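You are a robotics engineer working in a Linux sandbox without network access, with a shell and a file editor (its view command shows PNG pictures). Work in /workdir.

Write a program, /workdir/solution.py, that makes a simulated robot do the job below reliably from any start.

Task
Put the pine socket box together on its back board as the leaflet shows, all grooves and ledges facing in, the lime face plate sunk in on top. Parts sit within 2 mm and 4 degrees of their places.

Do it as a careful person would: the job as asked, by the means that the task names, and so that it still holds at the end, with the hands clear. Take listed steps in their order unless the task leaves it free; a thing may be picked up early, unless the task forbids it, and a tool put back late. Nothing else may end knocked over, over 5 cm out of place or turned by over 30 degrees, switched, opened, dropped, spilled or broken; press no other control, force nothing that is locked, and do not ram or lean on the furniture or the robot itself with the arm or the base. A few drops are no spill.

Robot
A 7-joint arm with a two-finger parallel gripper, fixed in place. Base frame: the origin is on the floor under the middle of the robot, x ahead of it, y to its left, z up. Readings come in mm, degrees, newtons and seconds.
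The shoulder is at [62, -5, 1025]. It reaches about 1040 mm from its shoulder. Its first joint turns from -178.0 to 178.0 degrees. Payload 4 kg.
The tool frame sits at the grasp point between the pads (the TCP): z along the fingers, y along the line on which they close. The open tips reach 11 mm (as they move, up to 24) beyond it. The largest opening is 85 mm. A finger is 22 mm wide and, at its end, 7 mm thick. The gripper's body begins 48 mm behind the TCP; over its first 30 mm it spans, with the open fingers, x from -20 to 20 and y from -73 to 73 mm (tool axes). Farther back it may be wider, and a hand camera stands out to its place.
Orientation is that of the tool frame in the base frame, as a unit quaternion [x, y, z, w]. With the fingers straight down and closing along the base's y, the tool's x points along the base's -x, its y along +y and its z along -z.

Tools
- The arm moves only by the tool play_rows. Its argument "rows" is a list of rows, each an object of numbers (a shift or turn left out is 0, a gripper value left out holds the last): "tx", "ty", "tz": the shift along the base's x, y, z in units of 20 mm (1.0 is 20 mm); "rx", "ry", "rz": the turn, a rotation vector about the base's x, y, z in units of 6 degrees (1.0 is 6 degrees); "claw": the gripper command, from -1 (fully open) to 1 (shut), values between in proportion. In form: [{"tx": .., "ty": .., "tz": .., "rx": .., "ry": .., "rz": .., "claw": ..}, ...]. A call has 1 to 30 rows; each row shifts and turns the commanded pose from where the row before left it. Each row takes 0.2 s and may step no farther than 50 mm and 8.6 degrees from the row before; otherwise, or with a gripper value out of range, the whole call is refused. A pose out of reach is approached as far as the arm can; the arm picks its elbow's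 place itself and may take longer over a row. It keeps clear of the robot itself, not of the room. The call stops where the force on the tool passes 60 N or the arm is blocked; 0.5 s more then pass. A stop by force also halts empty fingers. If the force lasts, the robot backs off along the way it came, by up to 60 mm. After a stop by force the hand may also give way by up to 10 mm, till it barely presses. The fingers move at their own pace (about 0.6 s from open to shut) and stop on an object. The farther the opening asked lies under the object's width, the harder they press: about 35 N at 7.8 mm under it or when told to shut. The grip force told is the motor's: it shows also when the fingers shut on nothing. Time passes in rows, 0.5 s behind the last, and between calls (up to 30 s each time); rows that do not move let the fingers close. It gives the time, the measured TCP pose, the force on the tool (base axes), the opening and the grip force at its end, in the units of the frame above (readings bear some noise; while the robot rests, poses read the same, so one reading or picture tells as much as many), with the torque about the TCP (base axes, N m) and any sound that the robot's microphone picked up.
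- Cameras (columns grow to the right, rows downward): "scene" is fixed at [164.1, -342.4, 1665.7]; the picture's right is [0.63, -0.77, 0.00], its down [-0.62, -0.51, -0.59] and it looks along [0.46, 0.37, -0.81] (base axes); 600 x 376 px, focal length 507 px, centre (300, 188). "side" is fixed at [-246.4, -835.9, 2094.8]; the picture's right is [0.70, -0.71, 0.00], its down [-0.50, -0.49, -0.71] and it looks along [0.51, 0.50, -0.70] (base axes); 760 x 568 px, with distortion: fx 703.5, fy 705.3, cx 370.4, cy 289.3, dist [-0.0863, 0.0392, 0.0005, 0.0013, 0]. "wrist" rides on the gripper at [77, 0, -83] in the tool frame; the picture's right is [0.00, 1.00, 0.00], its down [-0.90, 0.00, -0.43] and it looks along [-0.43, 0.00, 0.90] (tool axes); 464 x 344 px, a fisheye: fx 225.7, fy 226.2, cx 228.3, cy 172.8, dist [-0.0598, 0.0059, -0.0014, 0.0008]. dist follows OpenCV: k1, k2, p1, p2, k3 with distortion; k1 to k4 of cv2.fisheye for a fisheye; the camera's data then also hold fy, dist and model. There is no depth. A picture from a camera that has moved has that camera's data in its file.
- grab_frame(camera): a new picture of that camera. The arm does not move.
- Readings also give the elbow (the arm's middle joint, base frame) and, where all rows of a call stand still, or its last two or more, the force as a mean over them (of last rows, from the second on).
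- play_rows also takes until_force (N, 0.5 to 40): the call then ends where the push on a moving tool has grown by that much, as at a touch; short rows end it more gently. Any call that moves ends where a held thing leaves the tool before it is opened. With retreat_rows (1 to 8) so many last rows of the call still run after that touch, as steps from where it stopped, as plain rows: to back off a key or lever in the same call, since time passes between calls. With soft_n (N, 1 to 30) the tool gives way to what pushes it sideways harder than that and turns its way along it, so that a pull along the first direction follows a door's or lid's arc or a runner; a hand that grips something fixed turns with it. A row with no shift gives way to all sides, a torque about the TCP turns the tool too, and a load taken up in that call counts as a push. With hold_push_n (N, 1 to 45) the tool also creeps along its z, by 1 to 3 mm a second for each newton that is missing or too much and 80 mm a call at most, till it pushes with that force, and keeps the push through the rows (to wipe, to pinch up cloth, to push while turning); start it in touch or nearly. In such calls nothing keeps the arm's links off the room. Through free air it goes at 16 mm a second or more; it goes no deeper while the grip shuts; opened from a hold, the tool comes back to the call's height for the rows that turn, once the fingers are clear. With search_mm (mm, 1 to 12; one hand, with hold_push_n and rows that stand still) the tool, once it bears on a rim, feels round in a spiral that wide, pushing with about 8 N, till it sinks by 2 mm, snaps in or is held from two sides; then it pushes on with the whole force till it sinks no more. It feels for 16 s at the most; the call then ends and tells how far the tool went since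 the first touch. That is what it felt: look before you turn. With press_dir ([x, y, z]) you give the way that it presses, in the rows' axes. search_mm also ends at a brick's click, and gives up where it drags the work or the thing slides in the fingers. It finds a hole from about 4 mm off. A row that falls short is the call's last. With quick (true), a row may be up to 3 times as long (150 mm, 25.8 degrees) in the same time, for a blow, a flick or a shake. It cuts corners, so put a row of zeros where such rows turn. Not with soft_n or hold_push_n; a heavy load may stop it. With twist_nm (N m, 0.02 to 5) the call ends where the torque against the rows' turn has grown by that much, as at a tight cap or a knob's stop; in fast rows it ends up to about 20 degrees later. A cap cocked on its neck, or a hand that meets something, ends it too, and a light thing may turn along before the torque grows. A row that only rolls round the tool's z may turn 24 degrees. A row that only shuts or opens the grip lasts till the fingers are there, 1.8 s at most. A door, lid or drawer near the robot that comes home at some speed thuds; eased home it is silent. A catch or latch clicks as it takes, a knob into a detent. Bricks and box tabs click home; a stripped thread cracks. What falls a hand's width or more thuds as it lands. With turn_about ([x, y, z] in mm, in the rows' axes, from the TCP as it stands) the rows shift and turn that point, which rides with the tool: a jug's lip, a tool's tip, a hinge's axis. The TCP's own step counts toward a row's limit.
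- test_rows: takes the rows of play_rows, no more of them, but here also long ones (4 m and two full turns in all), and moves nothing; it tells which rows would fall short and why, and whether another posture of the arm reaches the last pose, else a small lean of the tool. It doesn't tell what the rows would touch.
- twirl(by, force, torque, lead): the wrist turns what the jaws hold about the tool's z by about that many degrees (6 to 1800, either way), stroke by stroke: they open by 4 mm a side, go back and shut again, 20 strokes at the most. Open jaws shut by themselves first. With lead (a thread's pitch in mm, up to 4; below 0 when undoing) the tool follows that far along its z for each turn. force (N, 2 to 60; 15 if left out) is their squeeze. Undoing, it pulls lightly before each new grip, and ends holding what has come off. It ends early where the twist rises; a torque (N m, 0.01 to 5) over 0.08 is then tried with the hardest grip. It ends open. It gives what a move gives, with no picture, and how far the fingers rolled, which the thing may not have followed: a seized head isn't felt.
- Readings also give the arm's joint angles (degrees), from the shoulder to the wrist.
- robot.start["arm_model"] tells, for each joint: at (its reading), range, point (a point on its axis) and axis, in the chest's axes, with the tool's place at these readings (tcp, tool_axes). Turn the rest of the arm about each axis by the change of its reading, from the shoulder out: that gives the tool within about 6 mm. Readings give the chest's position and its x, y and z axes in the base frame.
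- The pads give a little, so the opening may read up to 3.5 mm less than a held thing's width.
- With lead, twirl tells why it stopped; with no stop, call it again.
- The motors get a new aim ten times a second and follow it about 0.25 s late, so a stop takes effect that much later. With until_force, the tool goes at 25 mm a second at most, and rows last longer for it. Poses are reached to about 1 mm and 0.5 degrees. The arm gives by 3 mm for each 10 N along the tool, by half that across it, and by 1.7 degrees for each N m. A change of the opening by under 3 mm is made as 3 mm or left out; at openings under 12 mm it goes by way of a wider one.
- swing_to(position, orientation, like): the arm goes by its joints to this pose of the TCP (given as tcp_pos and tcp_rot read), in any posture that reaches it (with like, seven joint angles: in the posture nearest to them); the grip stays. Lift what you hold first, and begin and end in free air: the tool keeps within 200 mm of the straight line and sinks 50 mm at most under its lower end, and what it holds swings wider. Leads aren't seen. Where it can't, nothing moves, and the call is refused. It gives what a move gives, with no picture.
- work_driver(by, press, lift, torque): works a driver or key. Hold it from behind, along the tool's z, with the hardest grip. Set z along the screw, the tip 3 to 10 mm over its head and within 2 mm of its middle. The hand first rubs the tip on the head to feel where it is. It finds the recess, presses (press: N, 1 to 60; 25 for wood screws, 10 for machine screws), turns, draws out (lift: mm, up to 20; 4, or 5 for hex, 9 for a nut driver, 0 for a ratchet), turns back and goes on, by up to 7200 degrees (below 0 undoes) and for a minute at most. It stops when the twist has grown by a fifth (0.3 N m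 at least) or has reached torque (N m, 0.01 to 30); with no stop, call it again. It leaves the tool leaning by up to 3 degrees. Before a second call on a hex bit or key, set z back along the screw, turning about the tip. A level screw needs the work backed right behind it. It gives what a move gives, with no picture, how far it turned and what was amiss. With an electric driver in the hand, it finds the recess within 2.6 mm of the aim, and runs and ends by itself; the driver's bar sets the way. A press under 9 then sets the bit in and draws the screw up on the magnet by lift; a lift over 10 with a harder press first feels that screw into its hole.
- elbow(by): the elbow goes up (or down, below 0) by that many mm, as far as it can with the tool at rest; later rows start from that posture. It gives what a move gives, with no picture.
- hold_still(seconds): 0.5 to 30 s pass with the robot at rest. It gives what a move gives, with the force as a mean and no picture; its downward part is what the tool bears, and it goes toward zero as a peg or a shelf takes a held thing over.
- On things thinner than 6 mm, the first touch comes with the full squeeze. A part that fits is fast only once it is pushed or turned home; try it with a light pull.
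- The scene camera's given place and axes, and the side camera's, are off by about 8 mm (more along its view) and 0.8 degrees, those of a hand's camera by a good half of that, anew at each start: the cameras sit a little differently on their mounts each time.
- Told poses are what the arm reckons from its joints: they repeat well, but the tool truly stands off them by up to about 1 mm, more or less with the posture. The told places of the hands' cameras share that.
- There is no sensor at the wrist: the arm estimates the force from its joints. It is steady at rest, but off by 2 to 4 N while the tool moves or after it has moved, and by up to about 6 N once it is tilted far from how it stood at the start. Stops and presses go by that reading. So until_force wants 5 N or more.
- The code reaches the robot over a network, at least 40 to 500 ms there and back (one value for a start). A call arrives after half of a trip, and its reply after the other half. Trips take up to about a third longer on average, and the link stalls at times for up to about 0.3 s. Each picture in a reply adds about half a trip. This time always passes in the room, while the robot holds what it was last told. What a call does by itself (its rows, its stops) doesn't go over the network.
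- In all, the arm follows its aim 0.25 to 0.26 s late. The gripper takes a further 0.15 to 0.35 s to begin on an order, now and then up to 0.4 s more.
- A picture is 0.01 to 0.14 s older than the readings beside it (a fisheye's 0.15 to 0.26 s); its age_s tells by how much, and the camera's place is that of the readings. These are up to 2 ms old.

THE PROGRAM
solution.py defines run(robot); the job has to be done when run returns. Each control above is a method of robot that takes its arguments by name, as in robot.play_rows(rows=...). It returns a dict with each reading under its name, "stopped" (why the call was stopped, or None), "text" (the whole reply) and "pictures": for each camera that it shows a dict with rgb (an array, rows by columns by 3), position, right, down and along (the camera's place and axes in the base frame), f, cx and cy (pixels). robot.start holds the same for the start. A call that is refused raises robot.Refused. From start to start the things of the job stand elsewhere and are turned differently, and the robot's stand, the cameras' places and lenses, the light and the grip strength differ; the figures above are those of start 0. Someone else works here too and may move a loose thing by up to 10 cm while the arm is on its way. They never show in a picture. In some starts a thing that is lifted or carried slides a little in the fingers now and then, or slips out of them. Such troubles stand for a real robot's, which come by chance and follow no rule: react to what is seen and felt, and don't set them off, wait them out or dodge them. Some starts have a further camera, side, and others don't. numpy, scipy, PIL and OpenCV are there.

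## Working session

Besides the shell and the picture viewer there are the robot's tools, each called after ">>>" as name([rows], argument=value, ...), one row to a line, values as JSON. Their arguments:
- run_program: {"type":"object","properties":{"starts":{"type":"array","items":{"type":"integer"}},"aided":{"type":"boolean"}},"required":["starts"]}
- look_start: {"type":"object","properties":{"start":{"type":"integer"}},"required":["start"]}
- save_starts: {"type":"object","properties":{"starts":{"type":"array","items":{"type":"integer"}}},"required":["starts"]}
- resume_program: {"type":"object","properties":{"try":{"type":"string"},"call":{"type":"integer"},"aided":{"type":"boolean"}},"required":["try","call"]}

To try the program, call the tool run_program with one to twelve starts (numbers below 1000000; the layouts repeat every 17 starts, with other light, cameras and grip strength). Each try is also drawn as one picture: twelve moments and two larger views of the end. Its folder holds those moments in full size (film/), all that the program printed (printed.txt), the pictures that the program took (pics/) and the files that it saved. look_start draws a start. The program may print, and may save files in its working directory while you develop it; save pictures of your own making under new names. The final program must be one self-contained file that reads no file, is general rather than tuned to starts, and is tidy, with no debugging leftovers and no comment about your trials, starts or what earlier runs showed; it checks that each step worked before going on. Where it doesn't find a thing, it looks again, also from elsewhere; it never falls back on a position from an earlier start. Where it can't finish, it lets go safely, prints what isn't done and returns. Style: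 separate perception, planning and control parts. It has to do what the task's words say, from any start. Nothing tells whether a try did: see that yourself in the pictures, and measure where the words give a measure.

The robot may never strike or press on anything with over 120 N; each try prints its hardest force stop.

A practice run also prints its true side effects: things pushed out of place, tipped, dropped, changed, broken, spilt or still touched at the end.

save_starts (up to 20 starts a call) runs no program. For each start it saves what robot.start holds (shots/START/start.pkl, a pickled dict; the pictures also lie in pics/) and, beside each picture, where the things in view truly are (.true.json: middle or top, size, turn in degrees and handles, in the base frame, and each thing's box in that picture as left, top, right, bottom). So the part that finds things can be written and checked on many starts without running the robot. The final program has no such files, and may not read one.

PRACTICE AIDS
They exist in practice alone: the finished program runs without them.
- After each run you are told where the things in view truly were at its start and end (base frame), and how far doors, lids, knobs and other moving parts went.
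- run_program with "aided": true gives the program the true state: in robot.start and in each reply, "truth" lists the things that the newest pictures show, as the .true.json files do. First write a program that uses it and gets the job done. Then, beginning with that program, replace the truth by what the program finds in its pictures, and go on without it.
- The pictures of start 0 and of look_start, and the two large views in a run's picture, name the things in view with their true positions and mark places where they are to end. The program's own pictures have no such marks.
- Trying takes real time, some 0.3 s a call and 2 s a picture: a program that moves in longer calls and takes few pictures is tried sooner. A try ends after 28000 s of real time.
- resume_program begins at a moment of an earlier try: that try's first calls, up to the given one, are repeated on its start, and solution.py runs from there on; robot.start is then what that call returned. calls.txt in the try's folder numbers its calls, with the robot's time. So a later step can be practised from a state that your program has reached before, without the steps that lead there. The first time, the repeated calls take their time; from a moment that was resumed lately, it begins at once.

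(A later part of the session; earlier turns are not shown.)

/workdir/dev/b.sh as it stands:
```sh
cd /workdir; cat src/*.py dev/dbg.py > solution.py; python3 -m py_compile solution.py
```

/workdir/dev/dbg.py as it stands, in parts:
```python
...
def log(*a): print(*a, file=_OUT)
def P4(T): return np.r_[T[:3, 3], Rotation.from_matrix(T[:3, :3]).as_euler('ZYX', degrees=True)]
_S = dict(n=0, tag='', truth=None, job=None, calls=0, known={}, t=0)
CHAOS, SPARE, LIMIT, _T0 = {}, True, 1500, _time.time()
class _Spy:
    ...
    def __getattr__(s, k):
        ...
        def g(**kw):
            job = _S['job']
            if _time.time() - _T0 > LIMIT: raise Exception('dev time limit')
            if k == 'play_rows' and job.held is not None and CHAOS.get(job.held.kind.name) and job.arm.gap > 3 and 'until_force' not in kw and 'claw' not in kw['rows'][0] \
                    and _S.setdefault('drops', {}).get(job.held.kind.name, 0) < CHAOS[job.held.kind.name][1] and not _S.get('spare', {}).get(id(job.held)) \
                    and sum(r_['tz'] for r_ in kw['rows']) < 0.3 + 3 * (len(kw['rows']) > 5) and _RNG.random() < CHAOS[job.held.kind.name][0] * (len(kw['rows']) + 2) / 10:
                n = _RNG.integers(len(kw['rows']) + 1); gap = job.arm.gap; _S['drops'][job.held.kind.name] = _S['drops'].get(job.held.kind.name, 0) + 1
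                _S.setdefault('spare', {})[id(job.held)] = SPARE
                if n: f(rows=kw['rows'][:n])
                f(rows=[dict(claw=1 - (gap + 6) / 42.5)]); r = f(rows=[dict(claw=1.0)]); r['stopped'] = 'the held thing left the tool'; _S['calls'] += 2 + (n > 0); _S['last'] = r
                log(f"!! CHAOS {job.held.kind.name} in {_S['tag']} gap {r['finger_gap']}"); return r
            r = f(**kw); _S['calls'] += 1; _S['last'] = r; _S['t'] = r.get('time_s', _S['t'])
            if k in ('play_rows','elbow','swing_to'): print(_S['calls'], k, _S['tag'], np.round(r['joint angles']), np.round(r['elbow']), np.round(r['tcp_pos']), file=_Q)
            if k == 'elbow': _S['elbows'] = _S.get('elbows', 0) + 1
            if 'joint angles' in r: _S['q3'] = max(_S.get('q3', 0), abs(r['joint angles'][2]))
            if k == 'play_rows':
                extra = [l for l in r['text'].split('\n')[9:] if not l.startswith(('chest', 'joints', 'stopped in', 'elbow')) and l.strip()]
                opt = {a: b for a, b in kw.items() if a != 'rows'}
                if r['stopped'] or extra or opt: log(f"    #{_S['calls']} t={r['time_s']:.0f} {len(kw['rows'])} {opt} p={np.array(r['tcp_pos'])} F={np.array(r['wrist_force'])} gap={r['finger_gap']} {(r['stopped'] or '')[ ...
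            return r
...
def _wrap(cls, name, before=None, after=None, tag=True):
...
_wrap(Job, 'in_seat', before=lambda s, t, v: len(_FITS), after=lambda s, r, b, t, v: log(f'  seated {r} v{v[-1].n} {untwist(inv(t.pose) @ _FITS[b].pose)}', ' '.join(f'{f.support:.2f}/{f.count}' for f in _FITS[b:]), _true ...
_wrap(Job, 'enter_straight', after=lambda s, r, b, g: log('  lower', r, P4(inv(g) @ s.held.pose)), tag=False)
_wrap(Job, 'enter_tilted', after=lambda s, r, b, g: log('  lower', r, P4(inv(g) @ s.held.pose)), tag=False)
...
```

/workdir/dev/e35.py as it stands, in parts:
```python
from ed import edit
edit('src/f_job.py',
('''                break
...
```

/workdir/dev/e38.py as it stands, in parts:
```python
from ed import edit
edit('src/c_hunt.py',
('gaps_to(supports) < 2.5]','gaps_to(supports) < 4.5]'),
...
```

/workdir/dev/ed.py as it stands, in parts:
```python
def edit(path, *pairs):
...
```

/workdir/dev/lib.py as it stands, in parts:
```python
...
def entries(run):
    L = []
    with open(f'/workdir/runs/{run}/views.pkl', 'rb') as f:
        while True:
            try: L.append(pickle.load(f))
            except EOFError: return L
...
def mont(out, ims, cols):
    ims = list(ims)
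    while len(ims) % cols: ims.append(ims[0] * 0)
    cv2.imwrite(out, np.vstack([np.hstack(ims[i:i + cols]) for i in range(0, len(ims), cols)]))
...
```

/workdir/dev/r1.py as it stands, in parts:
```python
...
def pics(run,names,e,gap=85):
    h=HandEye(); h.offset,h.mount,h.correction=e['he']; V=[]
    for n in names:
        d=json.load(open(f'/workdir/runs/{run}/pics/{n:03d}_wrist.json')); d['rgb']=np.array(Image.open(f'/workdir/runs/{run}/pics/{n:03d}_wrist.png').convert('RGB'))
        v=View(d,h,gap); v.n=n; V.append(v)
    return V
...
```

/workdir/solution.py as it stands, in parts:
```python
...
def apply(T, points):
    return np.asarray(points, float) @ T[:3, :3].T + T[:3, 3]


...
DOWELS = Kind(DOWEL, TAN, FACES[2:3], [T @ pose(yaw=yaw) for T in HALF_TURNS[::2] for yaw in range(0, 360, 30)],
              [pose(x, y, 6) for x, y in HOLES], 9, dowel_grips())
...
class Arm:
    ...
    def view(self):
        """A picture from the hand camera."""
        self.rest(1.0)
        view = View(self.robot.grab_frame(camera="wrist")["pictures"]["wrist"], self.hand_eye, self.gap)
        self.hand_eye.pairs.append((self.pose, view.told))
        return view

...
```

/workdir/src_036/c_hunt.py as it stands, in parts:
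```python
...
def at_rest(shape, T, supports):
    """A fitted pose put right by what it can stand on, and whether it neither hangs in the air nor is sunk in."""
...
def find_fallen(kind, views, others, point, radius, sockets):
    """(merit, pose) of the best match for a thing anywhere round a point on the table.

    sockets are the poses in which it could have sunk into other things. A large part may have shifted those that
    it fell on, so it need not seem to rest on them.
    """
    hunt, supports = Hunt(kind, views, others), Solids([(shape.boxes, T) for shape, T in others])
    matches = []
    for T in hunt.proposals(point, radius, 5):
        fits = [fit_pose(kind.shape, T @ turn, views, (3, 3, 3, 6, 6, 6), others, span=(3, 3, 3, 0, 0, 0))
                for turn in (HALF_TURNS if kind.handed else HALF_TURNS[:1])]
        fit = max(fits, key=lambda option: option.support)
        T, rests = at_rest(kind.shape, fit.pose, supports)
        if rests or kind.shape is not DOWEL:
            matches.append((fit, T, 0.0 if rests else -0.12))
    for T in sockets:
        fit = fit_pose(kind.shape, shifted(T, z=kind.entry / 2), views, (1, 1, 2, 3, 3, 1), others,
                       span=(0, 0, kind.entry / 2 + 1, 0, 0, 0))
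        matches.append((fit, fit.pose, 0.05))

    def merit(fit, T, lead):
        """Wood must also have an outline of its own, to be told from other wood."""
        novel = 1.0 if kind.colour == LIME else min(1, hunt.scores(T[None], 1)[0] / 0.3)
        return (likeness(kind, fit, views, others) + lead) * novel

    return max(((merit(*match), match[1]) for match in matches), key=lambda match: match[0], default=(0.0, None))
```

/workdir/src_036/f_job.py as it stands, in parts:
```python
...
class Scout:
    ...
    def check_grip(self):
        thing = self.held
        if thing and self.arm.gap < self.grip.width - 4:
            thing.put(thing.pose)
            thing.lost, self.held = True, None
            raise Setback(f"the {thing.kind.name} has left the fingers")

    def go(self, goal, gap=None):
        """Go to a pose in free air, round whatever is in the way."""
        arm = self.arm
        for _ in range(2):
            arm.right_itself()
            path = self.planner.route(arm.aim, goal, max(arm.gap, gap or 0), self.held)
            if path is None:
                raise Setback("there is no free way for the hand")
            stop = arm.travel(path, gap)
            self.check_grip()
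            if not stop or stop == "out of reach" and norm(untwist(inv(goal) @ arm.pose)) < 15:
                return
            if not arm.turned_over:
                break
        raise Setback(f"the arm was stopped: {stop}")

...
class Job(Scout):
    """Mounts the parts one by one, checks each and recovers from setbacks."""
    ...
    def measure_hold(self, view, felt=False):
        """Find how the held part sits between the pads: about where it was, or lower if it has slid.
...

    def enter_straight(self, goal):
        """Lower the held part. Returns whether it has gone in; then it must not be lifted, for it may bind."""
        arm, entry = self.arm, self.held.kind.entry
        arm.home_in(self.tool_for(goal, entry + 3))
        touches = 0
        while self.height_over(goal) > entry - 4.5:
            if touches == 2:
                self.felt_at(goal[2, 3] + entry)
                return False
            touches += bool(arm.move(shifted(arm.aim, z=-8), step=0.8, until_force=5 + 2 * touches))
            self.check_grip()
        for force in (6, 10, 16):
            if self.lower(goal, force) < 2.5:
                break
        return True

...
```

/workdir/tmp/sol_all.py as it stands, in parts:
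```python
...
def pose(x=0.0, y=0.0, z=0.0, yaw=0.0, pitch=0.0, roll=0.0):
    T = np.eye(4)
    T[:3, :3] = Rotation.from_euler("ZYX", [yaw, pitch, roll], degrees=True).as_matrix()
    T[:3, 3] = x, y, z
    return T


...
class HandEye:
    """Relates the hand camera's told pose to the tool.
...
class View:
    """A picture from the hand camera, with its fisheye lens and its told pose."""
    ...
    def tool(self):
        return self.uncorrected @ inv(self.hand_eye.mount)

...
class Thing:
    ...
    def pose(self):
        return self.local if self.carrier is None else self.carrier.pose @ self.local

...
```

View /workdir/tmp/a.png

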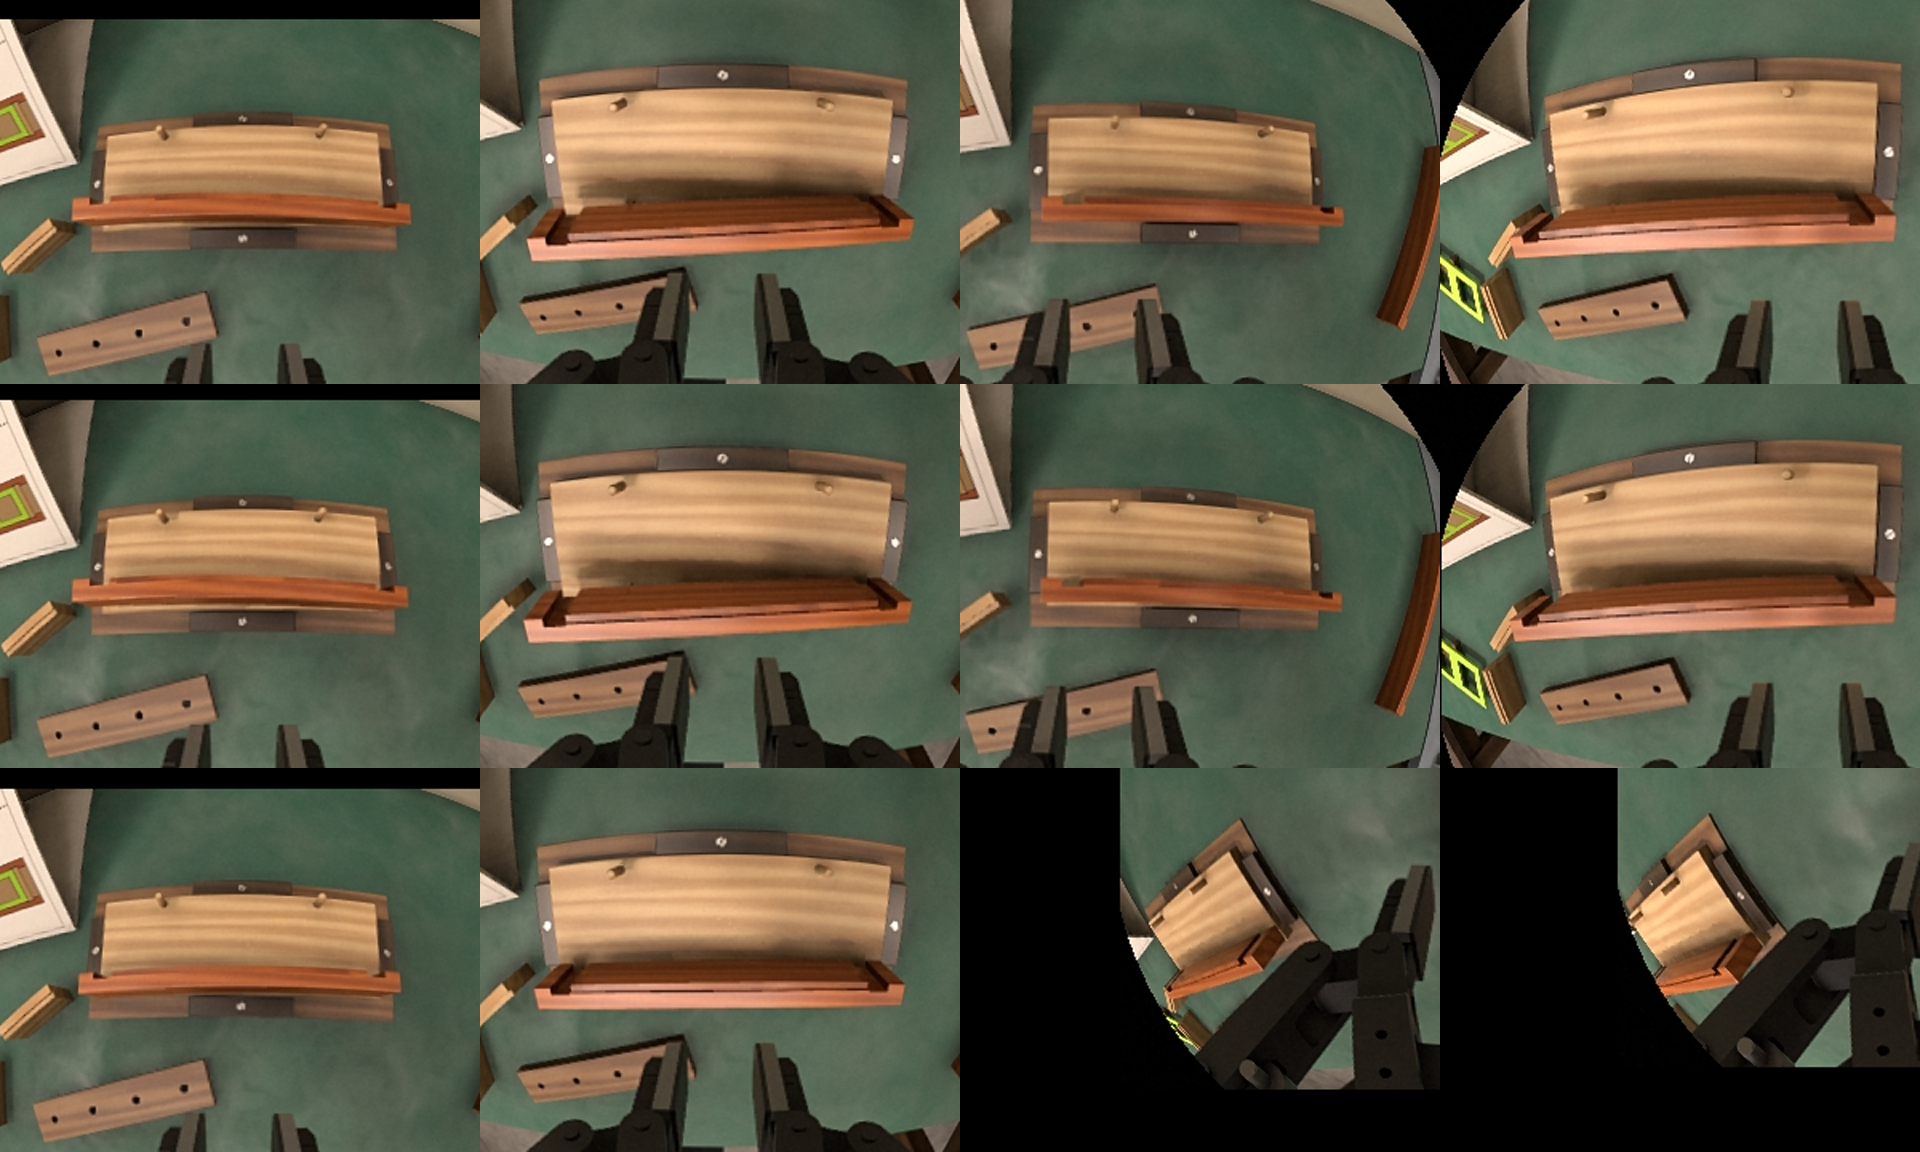

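```bash
cd /workdir/dev; sed -n '325,347p;405,423p;459,482p' ../runs/036_start128/calls.txt | awk '{printf "%s:%s:%s ",$1,$2,substr($4,1,4)}'; echo; cat > r2.py <<'E'
from r1 import *
E=entries('037_start128'); e=E[48]; b=e['board']; print([ (x['n'],x['name']) for x in E[44:51]])
ims=[]
for names in ((294,298,301),(369,372,375),(453,456,459)):
    V=pics('036_start128',names,e,14)
    for v in V:
        ims.append(cv2.resize(v.image.astype(np.uint8)[:,:,::-1],None,fx=1.3,fy=1.3,interpolation=cv2.INTER_CUBIC)); print(v.n,P4(inv(b)@v.tool@pose(pitch=180)))
for e in E[46:49]:
    h=HandEye(); h.offset,h.mount,h.correction=e['he']; v=View(e['pic'],h,14); print(P4(inv(b)@v.tool@pose(pitch=180)))
mont('../tmp/a.png',ims,3)
E
python3 r2.py; grep -n -A32 "MOUNT long" ../runs/037_start128/log.txt | head -50 | cut -c1-230
```

```text
325:690.5:grab 326:692.7:play 327:694.6:hold 328:694.9:grab 329:696.9:play 330:698.8:hold 331:699.1:grab 332:700.8:play 333:702.2:hold 334:703.2:play 335:706.0:play 336:709.0:play 337:712.2:play 338:714.1:play 339:716.6:play 340:719.7:play 341:720.8:play 342:722.1:play 343:723.9:play 344:727.0:play 345:729.9:play 346:731.8:hold 347:732.2:grab 405:877.1:grab 406:879.3:play 407:881.1:hold 408:881.5:grab 409:883.5:play 410:885.4:hold 411:885.8:grab 412:887.4:play 413:888.8:hold 414:889.8:play 415:892.7:play 416:896.7:play 417:897.9:play 418:899.1:play 419:901.0:play 420:904.0:play 421:906.9:play 422:908.8:hold 423:909.1:grab 459:975.1:grab 460:976.8:play 461:978.2:hold 462:979.2:play 463:982.1:play 464:984.6:play 465:986.8:play 466:988.7:play 467:990.6:play 468:992.5:hold 469:992.9:grab 470:994.6:play 471:996.0:hold 472:997.1:play 473:1000.0:play 474:1002.9:play 475:1006.0:play 476:1007.2:play 477:1008.4:play 478:1010.8:play 479:1013.9:play 480:1016.6:play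 481:1018.5:hold 482:1018.8:grab 
[(44, 'approach'), (45, 'approach'), (46, 'pick'), (47, 'insert'), (48, 'insert'), (49, 'review'), (50, 'review')]
294 [-184.5     4.98   56.55   86.21    8.     -0.21]
298 [-12.75  33.88  90.2    0.68   8.29   0.07]
301 [-13.25  33.1   73.94  -0.23   7.98  -0.33]
369 [   8.3    32.31   86.14 -179.82    7.31   -0.02]
372 [  14.88   33.02   89.45 -179.56    0.52   -0.13]
375 [  15.05   33.67   73.63 -179.56    0.16    0.2 ]
453 [  9.19  32.32  86.61 179.59   6.99   0.16]
456 [  15.67   33.29   89.73 -179.58    0.24    0.06]
459 [  15.66   33.33   73.59 -179.6    -0.11    0.2 ]
[-184.08    5.52   56.82   86.45    7.77    0.3 ]
[-12.53  33.41  90.29   0.5    7.85   0.02]
[-12.64  33.22  74.54  -0.05   7.54  -0.11]
106:MOUNT long side #224 t=471 q=[-5. 53.  5. 53. -4. 74.  8.]
107-    find long side z759 v41x2 0.87@[ 702.  -257.6  176.3]
108-  spot long side True moved [-0.16  0.64 -0.   -0.11] | true-mine [ 0.96 -0.41  1.24] yaw 0.7 tilt 0
109-    find long side z759 v43x2 0.88@[ 682.  -351.9  -26.7]
110-  spot long side True moved [-0.14 -0.2  -0.   -0.01] | true-mine [ 0.96 -0.13  1.24] yaw 0.7 tilt 0
111-    find long side z759 v44x1 0.87@[ 702.  -257.2  176.3]
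112-  spot long side True moved [ 0.11 -0.38  0.    0.08] | true-mine [ 1.04 -0.79  1.24] yaw 0.7 tilt 0
113-    find long side z759 v45x1 0.87@[ 701.8 -257.1  176.2]
114-  spot long side True moved [ 0.19 -0.13  0.   -0.16] | true-mine [ 1.23 -0.94  1.24] yaw 0.8 tilt 0
115-  pick #246 cost 1.6 w14/38 low False final True at [ 714.77 -257.93  782.8   176.17    8.      0.01]
116-    #248 t=538 5 {'until_force': 8} p=[ 714.6 -258.1  786.3] F=[1.  0.3 2.1] gap=38.1  
117-  home_in err [-0.3   0.2   0.13] [-0.07 -0.17 -0.4 ]
118-  hold v46 [-0.3  -0.5  -0.6  -0.07  0.17 -0.18] 0.84/114 [-0.16 -0.44  0.19  0.06 -0.23 -0.17] 0.84/116 | true-mine [ 1.21 -0.08  1.65] yaw -0.1 tilt 0
119-  hold v47 [ 0.04  0.1  -0.05  0.05  0.    0.08] 0.86/115 [ 0.22  0.19  1.06  0.25 -0.62  0.1 ] 0.86/116 | true-mine [ 0.61 -0.04  1.53] yaw -0.3 tilt 0
120-  box [-0.02 -0.42 -0.   -0.19] 0.88/117
121-  hold v48 [ 0.08  0.05  0.38  0.12 -0.08  0.01] 0.83/115 [ 0.22  0.12  1.23  0.26 -0.52  0.03] 0.83/115 | true-mine [-0.07 -0.26  1.78] yaw 0.3 tilt 0
122-  box [-0.06  0.21  0.   -0.  ] 0.90/114
123-  home_in err [ 0.26 -0.01 -0.19] [ 0.16 -0.23 -0.35]
124-    #266 t=566 10 {'until_force': 5} p=[687.6 -87.  813.8] F=[2.1 2.4 0.2] gap=13.9  
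125-    #267 t=570 16 {'until_force': 6} p=[687.3 -86.5 797.7] F=[1.9 1.7 2.6] gap=13.9 stopped in row 16: the force on the tool changed by as much as was asked; the commanded pose now lies on the r 
126-  down -0.0 [ 0.41 -0.17 -0.03 -0.18 -0.1  -0.17]
127-  lower True [ 0.41 -0.17 -0.03 -0.18 -0.1  -0.17]
128-  release [ 0.41 32.83 19.97 -0.18 -0.1  -0.17] [1.9 1.7 2.6]
129-  box [-0.12  0.36  0.    0.37] 0.86/464
130-  still dowel True 0.81/92
131-  still dowel True 0.75/88
132-  seated True v50 [ 0.9  -0.87  0.48 -0.46  0.1  -0.5 ] 0.87/750 0.87/750 0.65/730 | true-mine [0.71 0.36 1.29] yaw -0.2 tilt 0
133:MOUNT long side #277 t=587 q=[-9. 53. -5. 53.  4. 74.  5.]
134-    find long side z759 v51x1 0.83@[ 682.  -351.5  -26.8]
135-  spot long side True moved [-0.23  0.25  0.   -0.05] | true-mine [ 1.05 -0.45  1.24] yaw 0.8 tilt 0
136-    find long side z759 v52x1 0.87@[ 682.  -351.7  -26.6]
137-  spot long side True moved [ 0.12 -0.08 -0.    0.13] | true-mine [ 0.98 -0.33  1.24] yaw 0.6 tilt 0
138-  pick #283 cost 2.2 w14/38 low False final True at [ 693.67 -357.5   782.8   153.37    8.      0.02]
139-    #285 t=608 5 {'until_force': 8} p=[ 693.7 -357.3  785.9] F=[3.1 2.  3.5] gap=38.4  
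140-  home_in err [0.25 0.04 0.22] [ 0.03 -0.1  -0.5 ]
141-  hold v53 [ 0.13  0.32 -0.31 -0.07  0.14 -0.16] 0.89/115 [ 0.41  0.22 -1.85 -0.34 -0.58 -0.16] 0.87/118 | true-mine [0.54 0.09 2.35] yaw -0.3 tilt 0
142-  hold v54 [ 0.08  0.19 -0.82  0.17  0.08 -0.14] 0.86/114 [ 0.11  0.18 -0.98  0.15  0.02 -0.15] 0.86/114 | true-mine [ 0.41 -0.05  2.92] yaw -0.3 tilt 0
143-  box [ 0.19 -0.68 -0.   -0.65] 0.85/250
144-  hold v55 [ 0.02  0.14 -0.08  0.08 -0.08 -0.1 ] 0.86/116 [-0.2   0.14  1.08  0.24  0.55 -0.06] 0.84/114 | true-mine [0.49 0.75 3.09] yaw 0.8 tilt 1
145-  box [0.07 0.23 0.   0.  ] 0.84/240
146-  home_in err [ 0.1  -0.01  0.08] [0.77 0.18 0.68]
147-    #304 t=641 10 {'until_force': 5} p=[753.8 -87.4 815.8] F=[2.3 2.5 1.5] gap=13.9  
148-    #305 t=644 10 {'until_force': 5} p=[753.6 -87.8 807.8] F=[2.2 0.8 0.2] gap=13.9  
149-    #306 t=646 11 {'until_force': 6} p=[753.7 -87.6 797.3] F=[1.  1.6 3.4] gap=13.9 stopped in row 11: the force on the tool changed by as much as was asked; the commanded pose now lies on the r 
150-  down -1.6 [ 0.43  0.52 -1.59  0.08  0.18 -0.07]
151-  lower True [ 0.43  0.52 -1.59  0.08  0.18 -0.07]
152-  release [  -0.43  -33.52   18.41 -179.92    0.18   -0.07] [1.  1.6 3.4]
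153-  box [ 0.33 -0.49 -0.    0.11] 0.86/955
154-  still long side True 0.87/748
155-  seated True v57 [ 0.38 -0.09  0.51  0.61  0.18  0.2 ] 0.87/748 0.87/748 0.59/722 | true-mine [-0.21 -0.2   1.17] yaw 0.3 tilt 0
```

View /workdir/tmp/a.png

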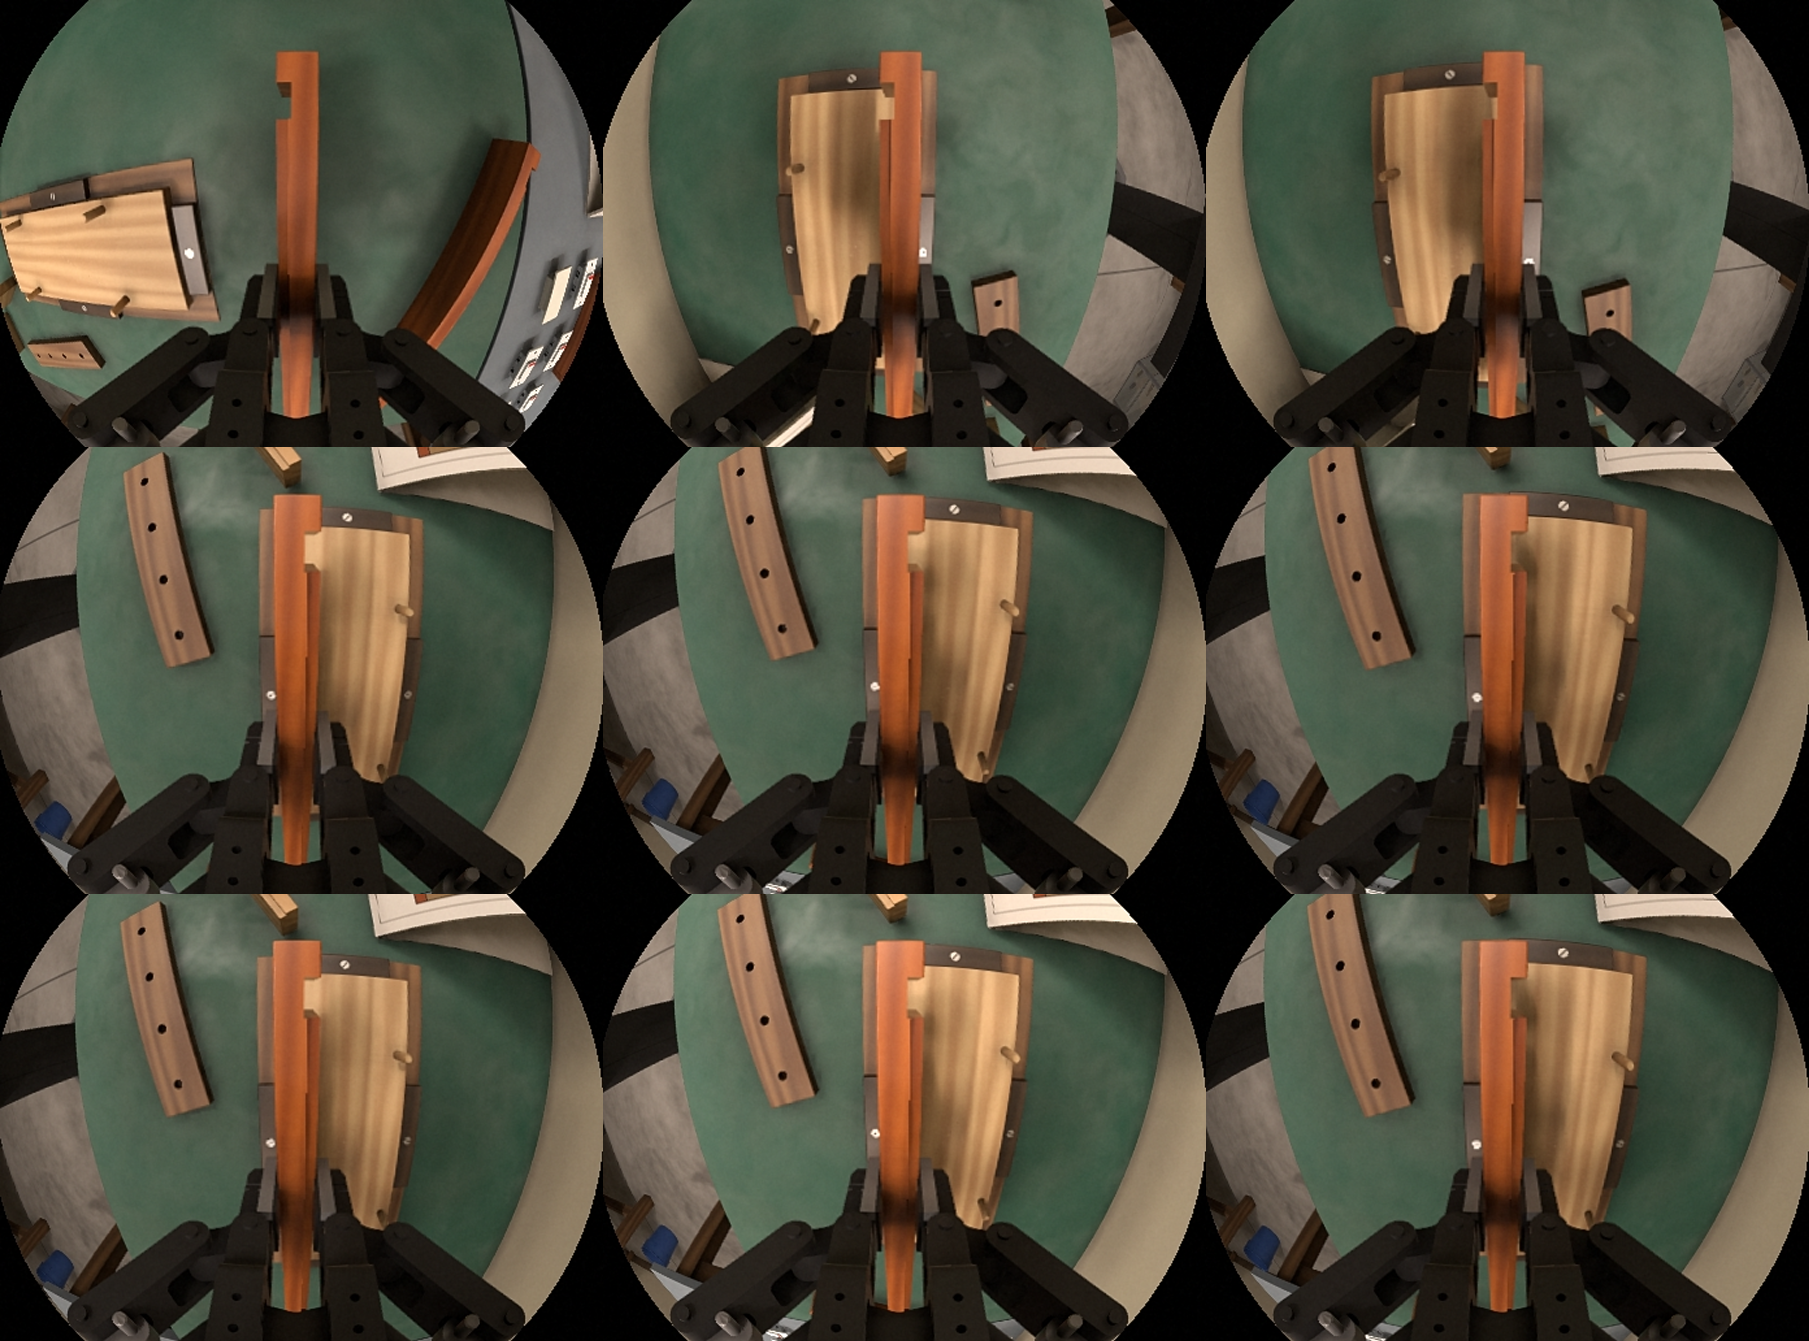

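```bash
cd /workdir; grep -c "UNSEATED.*long" runs/03[2-57]*/log.txt runs/02[7-9]*/log.txt runs/03[01]*/log.txt 2>/dev/null | grep -v ':0'; ls -d runs/03[0-57]* runs/02[7-9]* | wc -l; grep -h -B1 -A0 "lower False" runs/03[0-57]*/log.txt | grep -c felt; grep -l "turned in the fingers" runs/0*/log.txt; python3 - <<'E'
import glob,re
import collections
C=collections.Counter(); N=collections.Counter()
for f in sorted(glob.glob('/workdir/runs/0[23]*/log.txt')):
    if int(f.split('/')[3][:3])<27: continue
    k=None
    for l in open(f):
        if l.startswith('MOUNT'): k=l.split()[1]
        if 'lower False' in l: C[k]+=1
        if 'lower True' in l: N[k]+=1
print(C,N)
E
```

```text
runs/033_start11/log.txt:2
runs/027_start69/log.txt:2
runs/027_start72/log.txt:3
78
96
Counter({'dowel': 60, 'end': 56, 'long': 11, 'face': 3}) Counter({'dowel': 266, 'long': 130, 'end': 127, 'face': 59})
```

```bash
cd /workdir/dev; python3 - <<'E'
from ed import edit
edit('src/c_hunt.py',
("""        T, rests = at_rest(kind.shape, fit.pose, supports)
""","""        T, rests = at_rest(kind.shape, fit.pose, supports)
        rests = rests or any(norm((T - socket)[:3, 3]) < 10 for socket in sockets)
"""))
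edit('src/f_job.py',
("""            self.check_grip()
        for force in (6, 10, 16):
""","""            self.check_grip()
        if self.held.kind.handed and self.caught_over(goal):
            return False
        for force in (6, 10, 16):
"""),
("""    def enter_straight(self, goal):
""","""    def caught_over(self, goal):
        \"\"\"Whether an end of the held part has stayed on a rim; it then tips between the pads, with hardly a force.\"\"\"
        kind = self.held.kind
        self.measure_hold(self.arm.view())
        return apply(self.held.pose - goal, kind.shape.corners)[:, 2].max() > kind.entry - 1

    def enter_straight(self, goal):
"""))
edit('dev/dbg.py',
("""            r = f(**kw); _S['calls'] += 1;""","""            if k == 'play_rows' and job.held is not None and _S['tag'] == 'pick' and SLIPBACK.get(job.held.kind.name) and not _S.get('spare', {}).get(id(job.held)) and kw['rows'][0]['tz'] > 0:
                SLIPBACK[job.held.kind.name] -= 1; _S.setdefault('spare', {})[id(job.held)] = True; gap = job.arm.gap; dowel = job.held.kind is DOWELS
                h = _RNG.uniform(3, 12) if dowel else _RNG.uniform(3, 28); d = _RNG.uniform(-1, 1, 4) * (1, 1, 12, 12) * (1 if dowel else 0.5)
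                f(rows=[dict(tz=h / 80)] * 4 + [dict(tx=d[0] / 40, ty=d[1] / 40, rx=d[2] / 12, ry=d[3] / 12)] * 2, turn_about=[0, 0, -35])
                f(rows=[dict(claw=1 - (gap + 8) / 42.5)]); f(rows=[dict(tz=0.5)] * 3); r = f(rows=[dict(claw=1.0)]); r['stopped'] = 'the held thing left the tool'; _S['calls'] += 4; _S['last'] = r
                log(f"!! CHAOS slipback {job.held.kind.name} h {h:.1f} {d} gap {r['finger_gap']}"); return r
            if k == 'play_rows' and False: pass
            r = f(**kw); _S['calls'] += 1;"""),
("CHAOS, SPARE, LIMIT","SLIPBACK, SKEW = {}, {}\nCHAOS, SPARE, LIMIT"),
("_wrap(Job, 'enter_straight',","""_wrap(Job, 'caught_over', after=lambda s, r, b, g: log('!! CAUGHT' if r else '  caught', r, round(apply(s.held.pose - g, s.held.kind.shape.corners)[:, 2].max() - s.held.kind.entry, 1), P4(inv(g) @ s.held.pose)), tag=False)
_es0 = Job.enter_straight
def _es(s, goal):
    n = s.held.kind.name
    if SKEW.get(n) and not _S.setdefault('skewed', {}).get(id(s.held)):
        SKEW[n] -= 1; _S['skewed'][id(s.held)] = 1; x = _RNG.choice([-1, 1]) * (60 if n == 'long side' else 28)
        goal = goal @ pose(x) @ pose(yaw=_RNG.choice([-1, 1]) * (1.2 if n == 'long side' else 2.5)) @ pose(-x); log('!! CHAOS skew', n, x)
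    return _es0(s, goal)
Job.enter_straight = _es
_wrap(Job, 'enter_straight',"""))
E
cd ..; sh dev/b.sh; cat >> solution.py <<'E'
LIMIT=2700
SLIPBACK={'dowel':4,'long side':1,'end piece':1,'face plate':1}
SKEW={'long side':2,'end piece':2}
E
python3 -m py_compile solution.py
```

```text
(no output)
```

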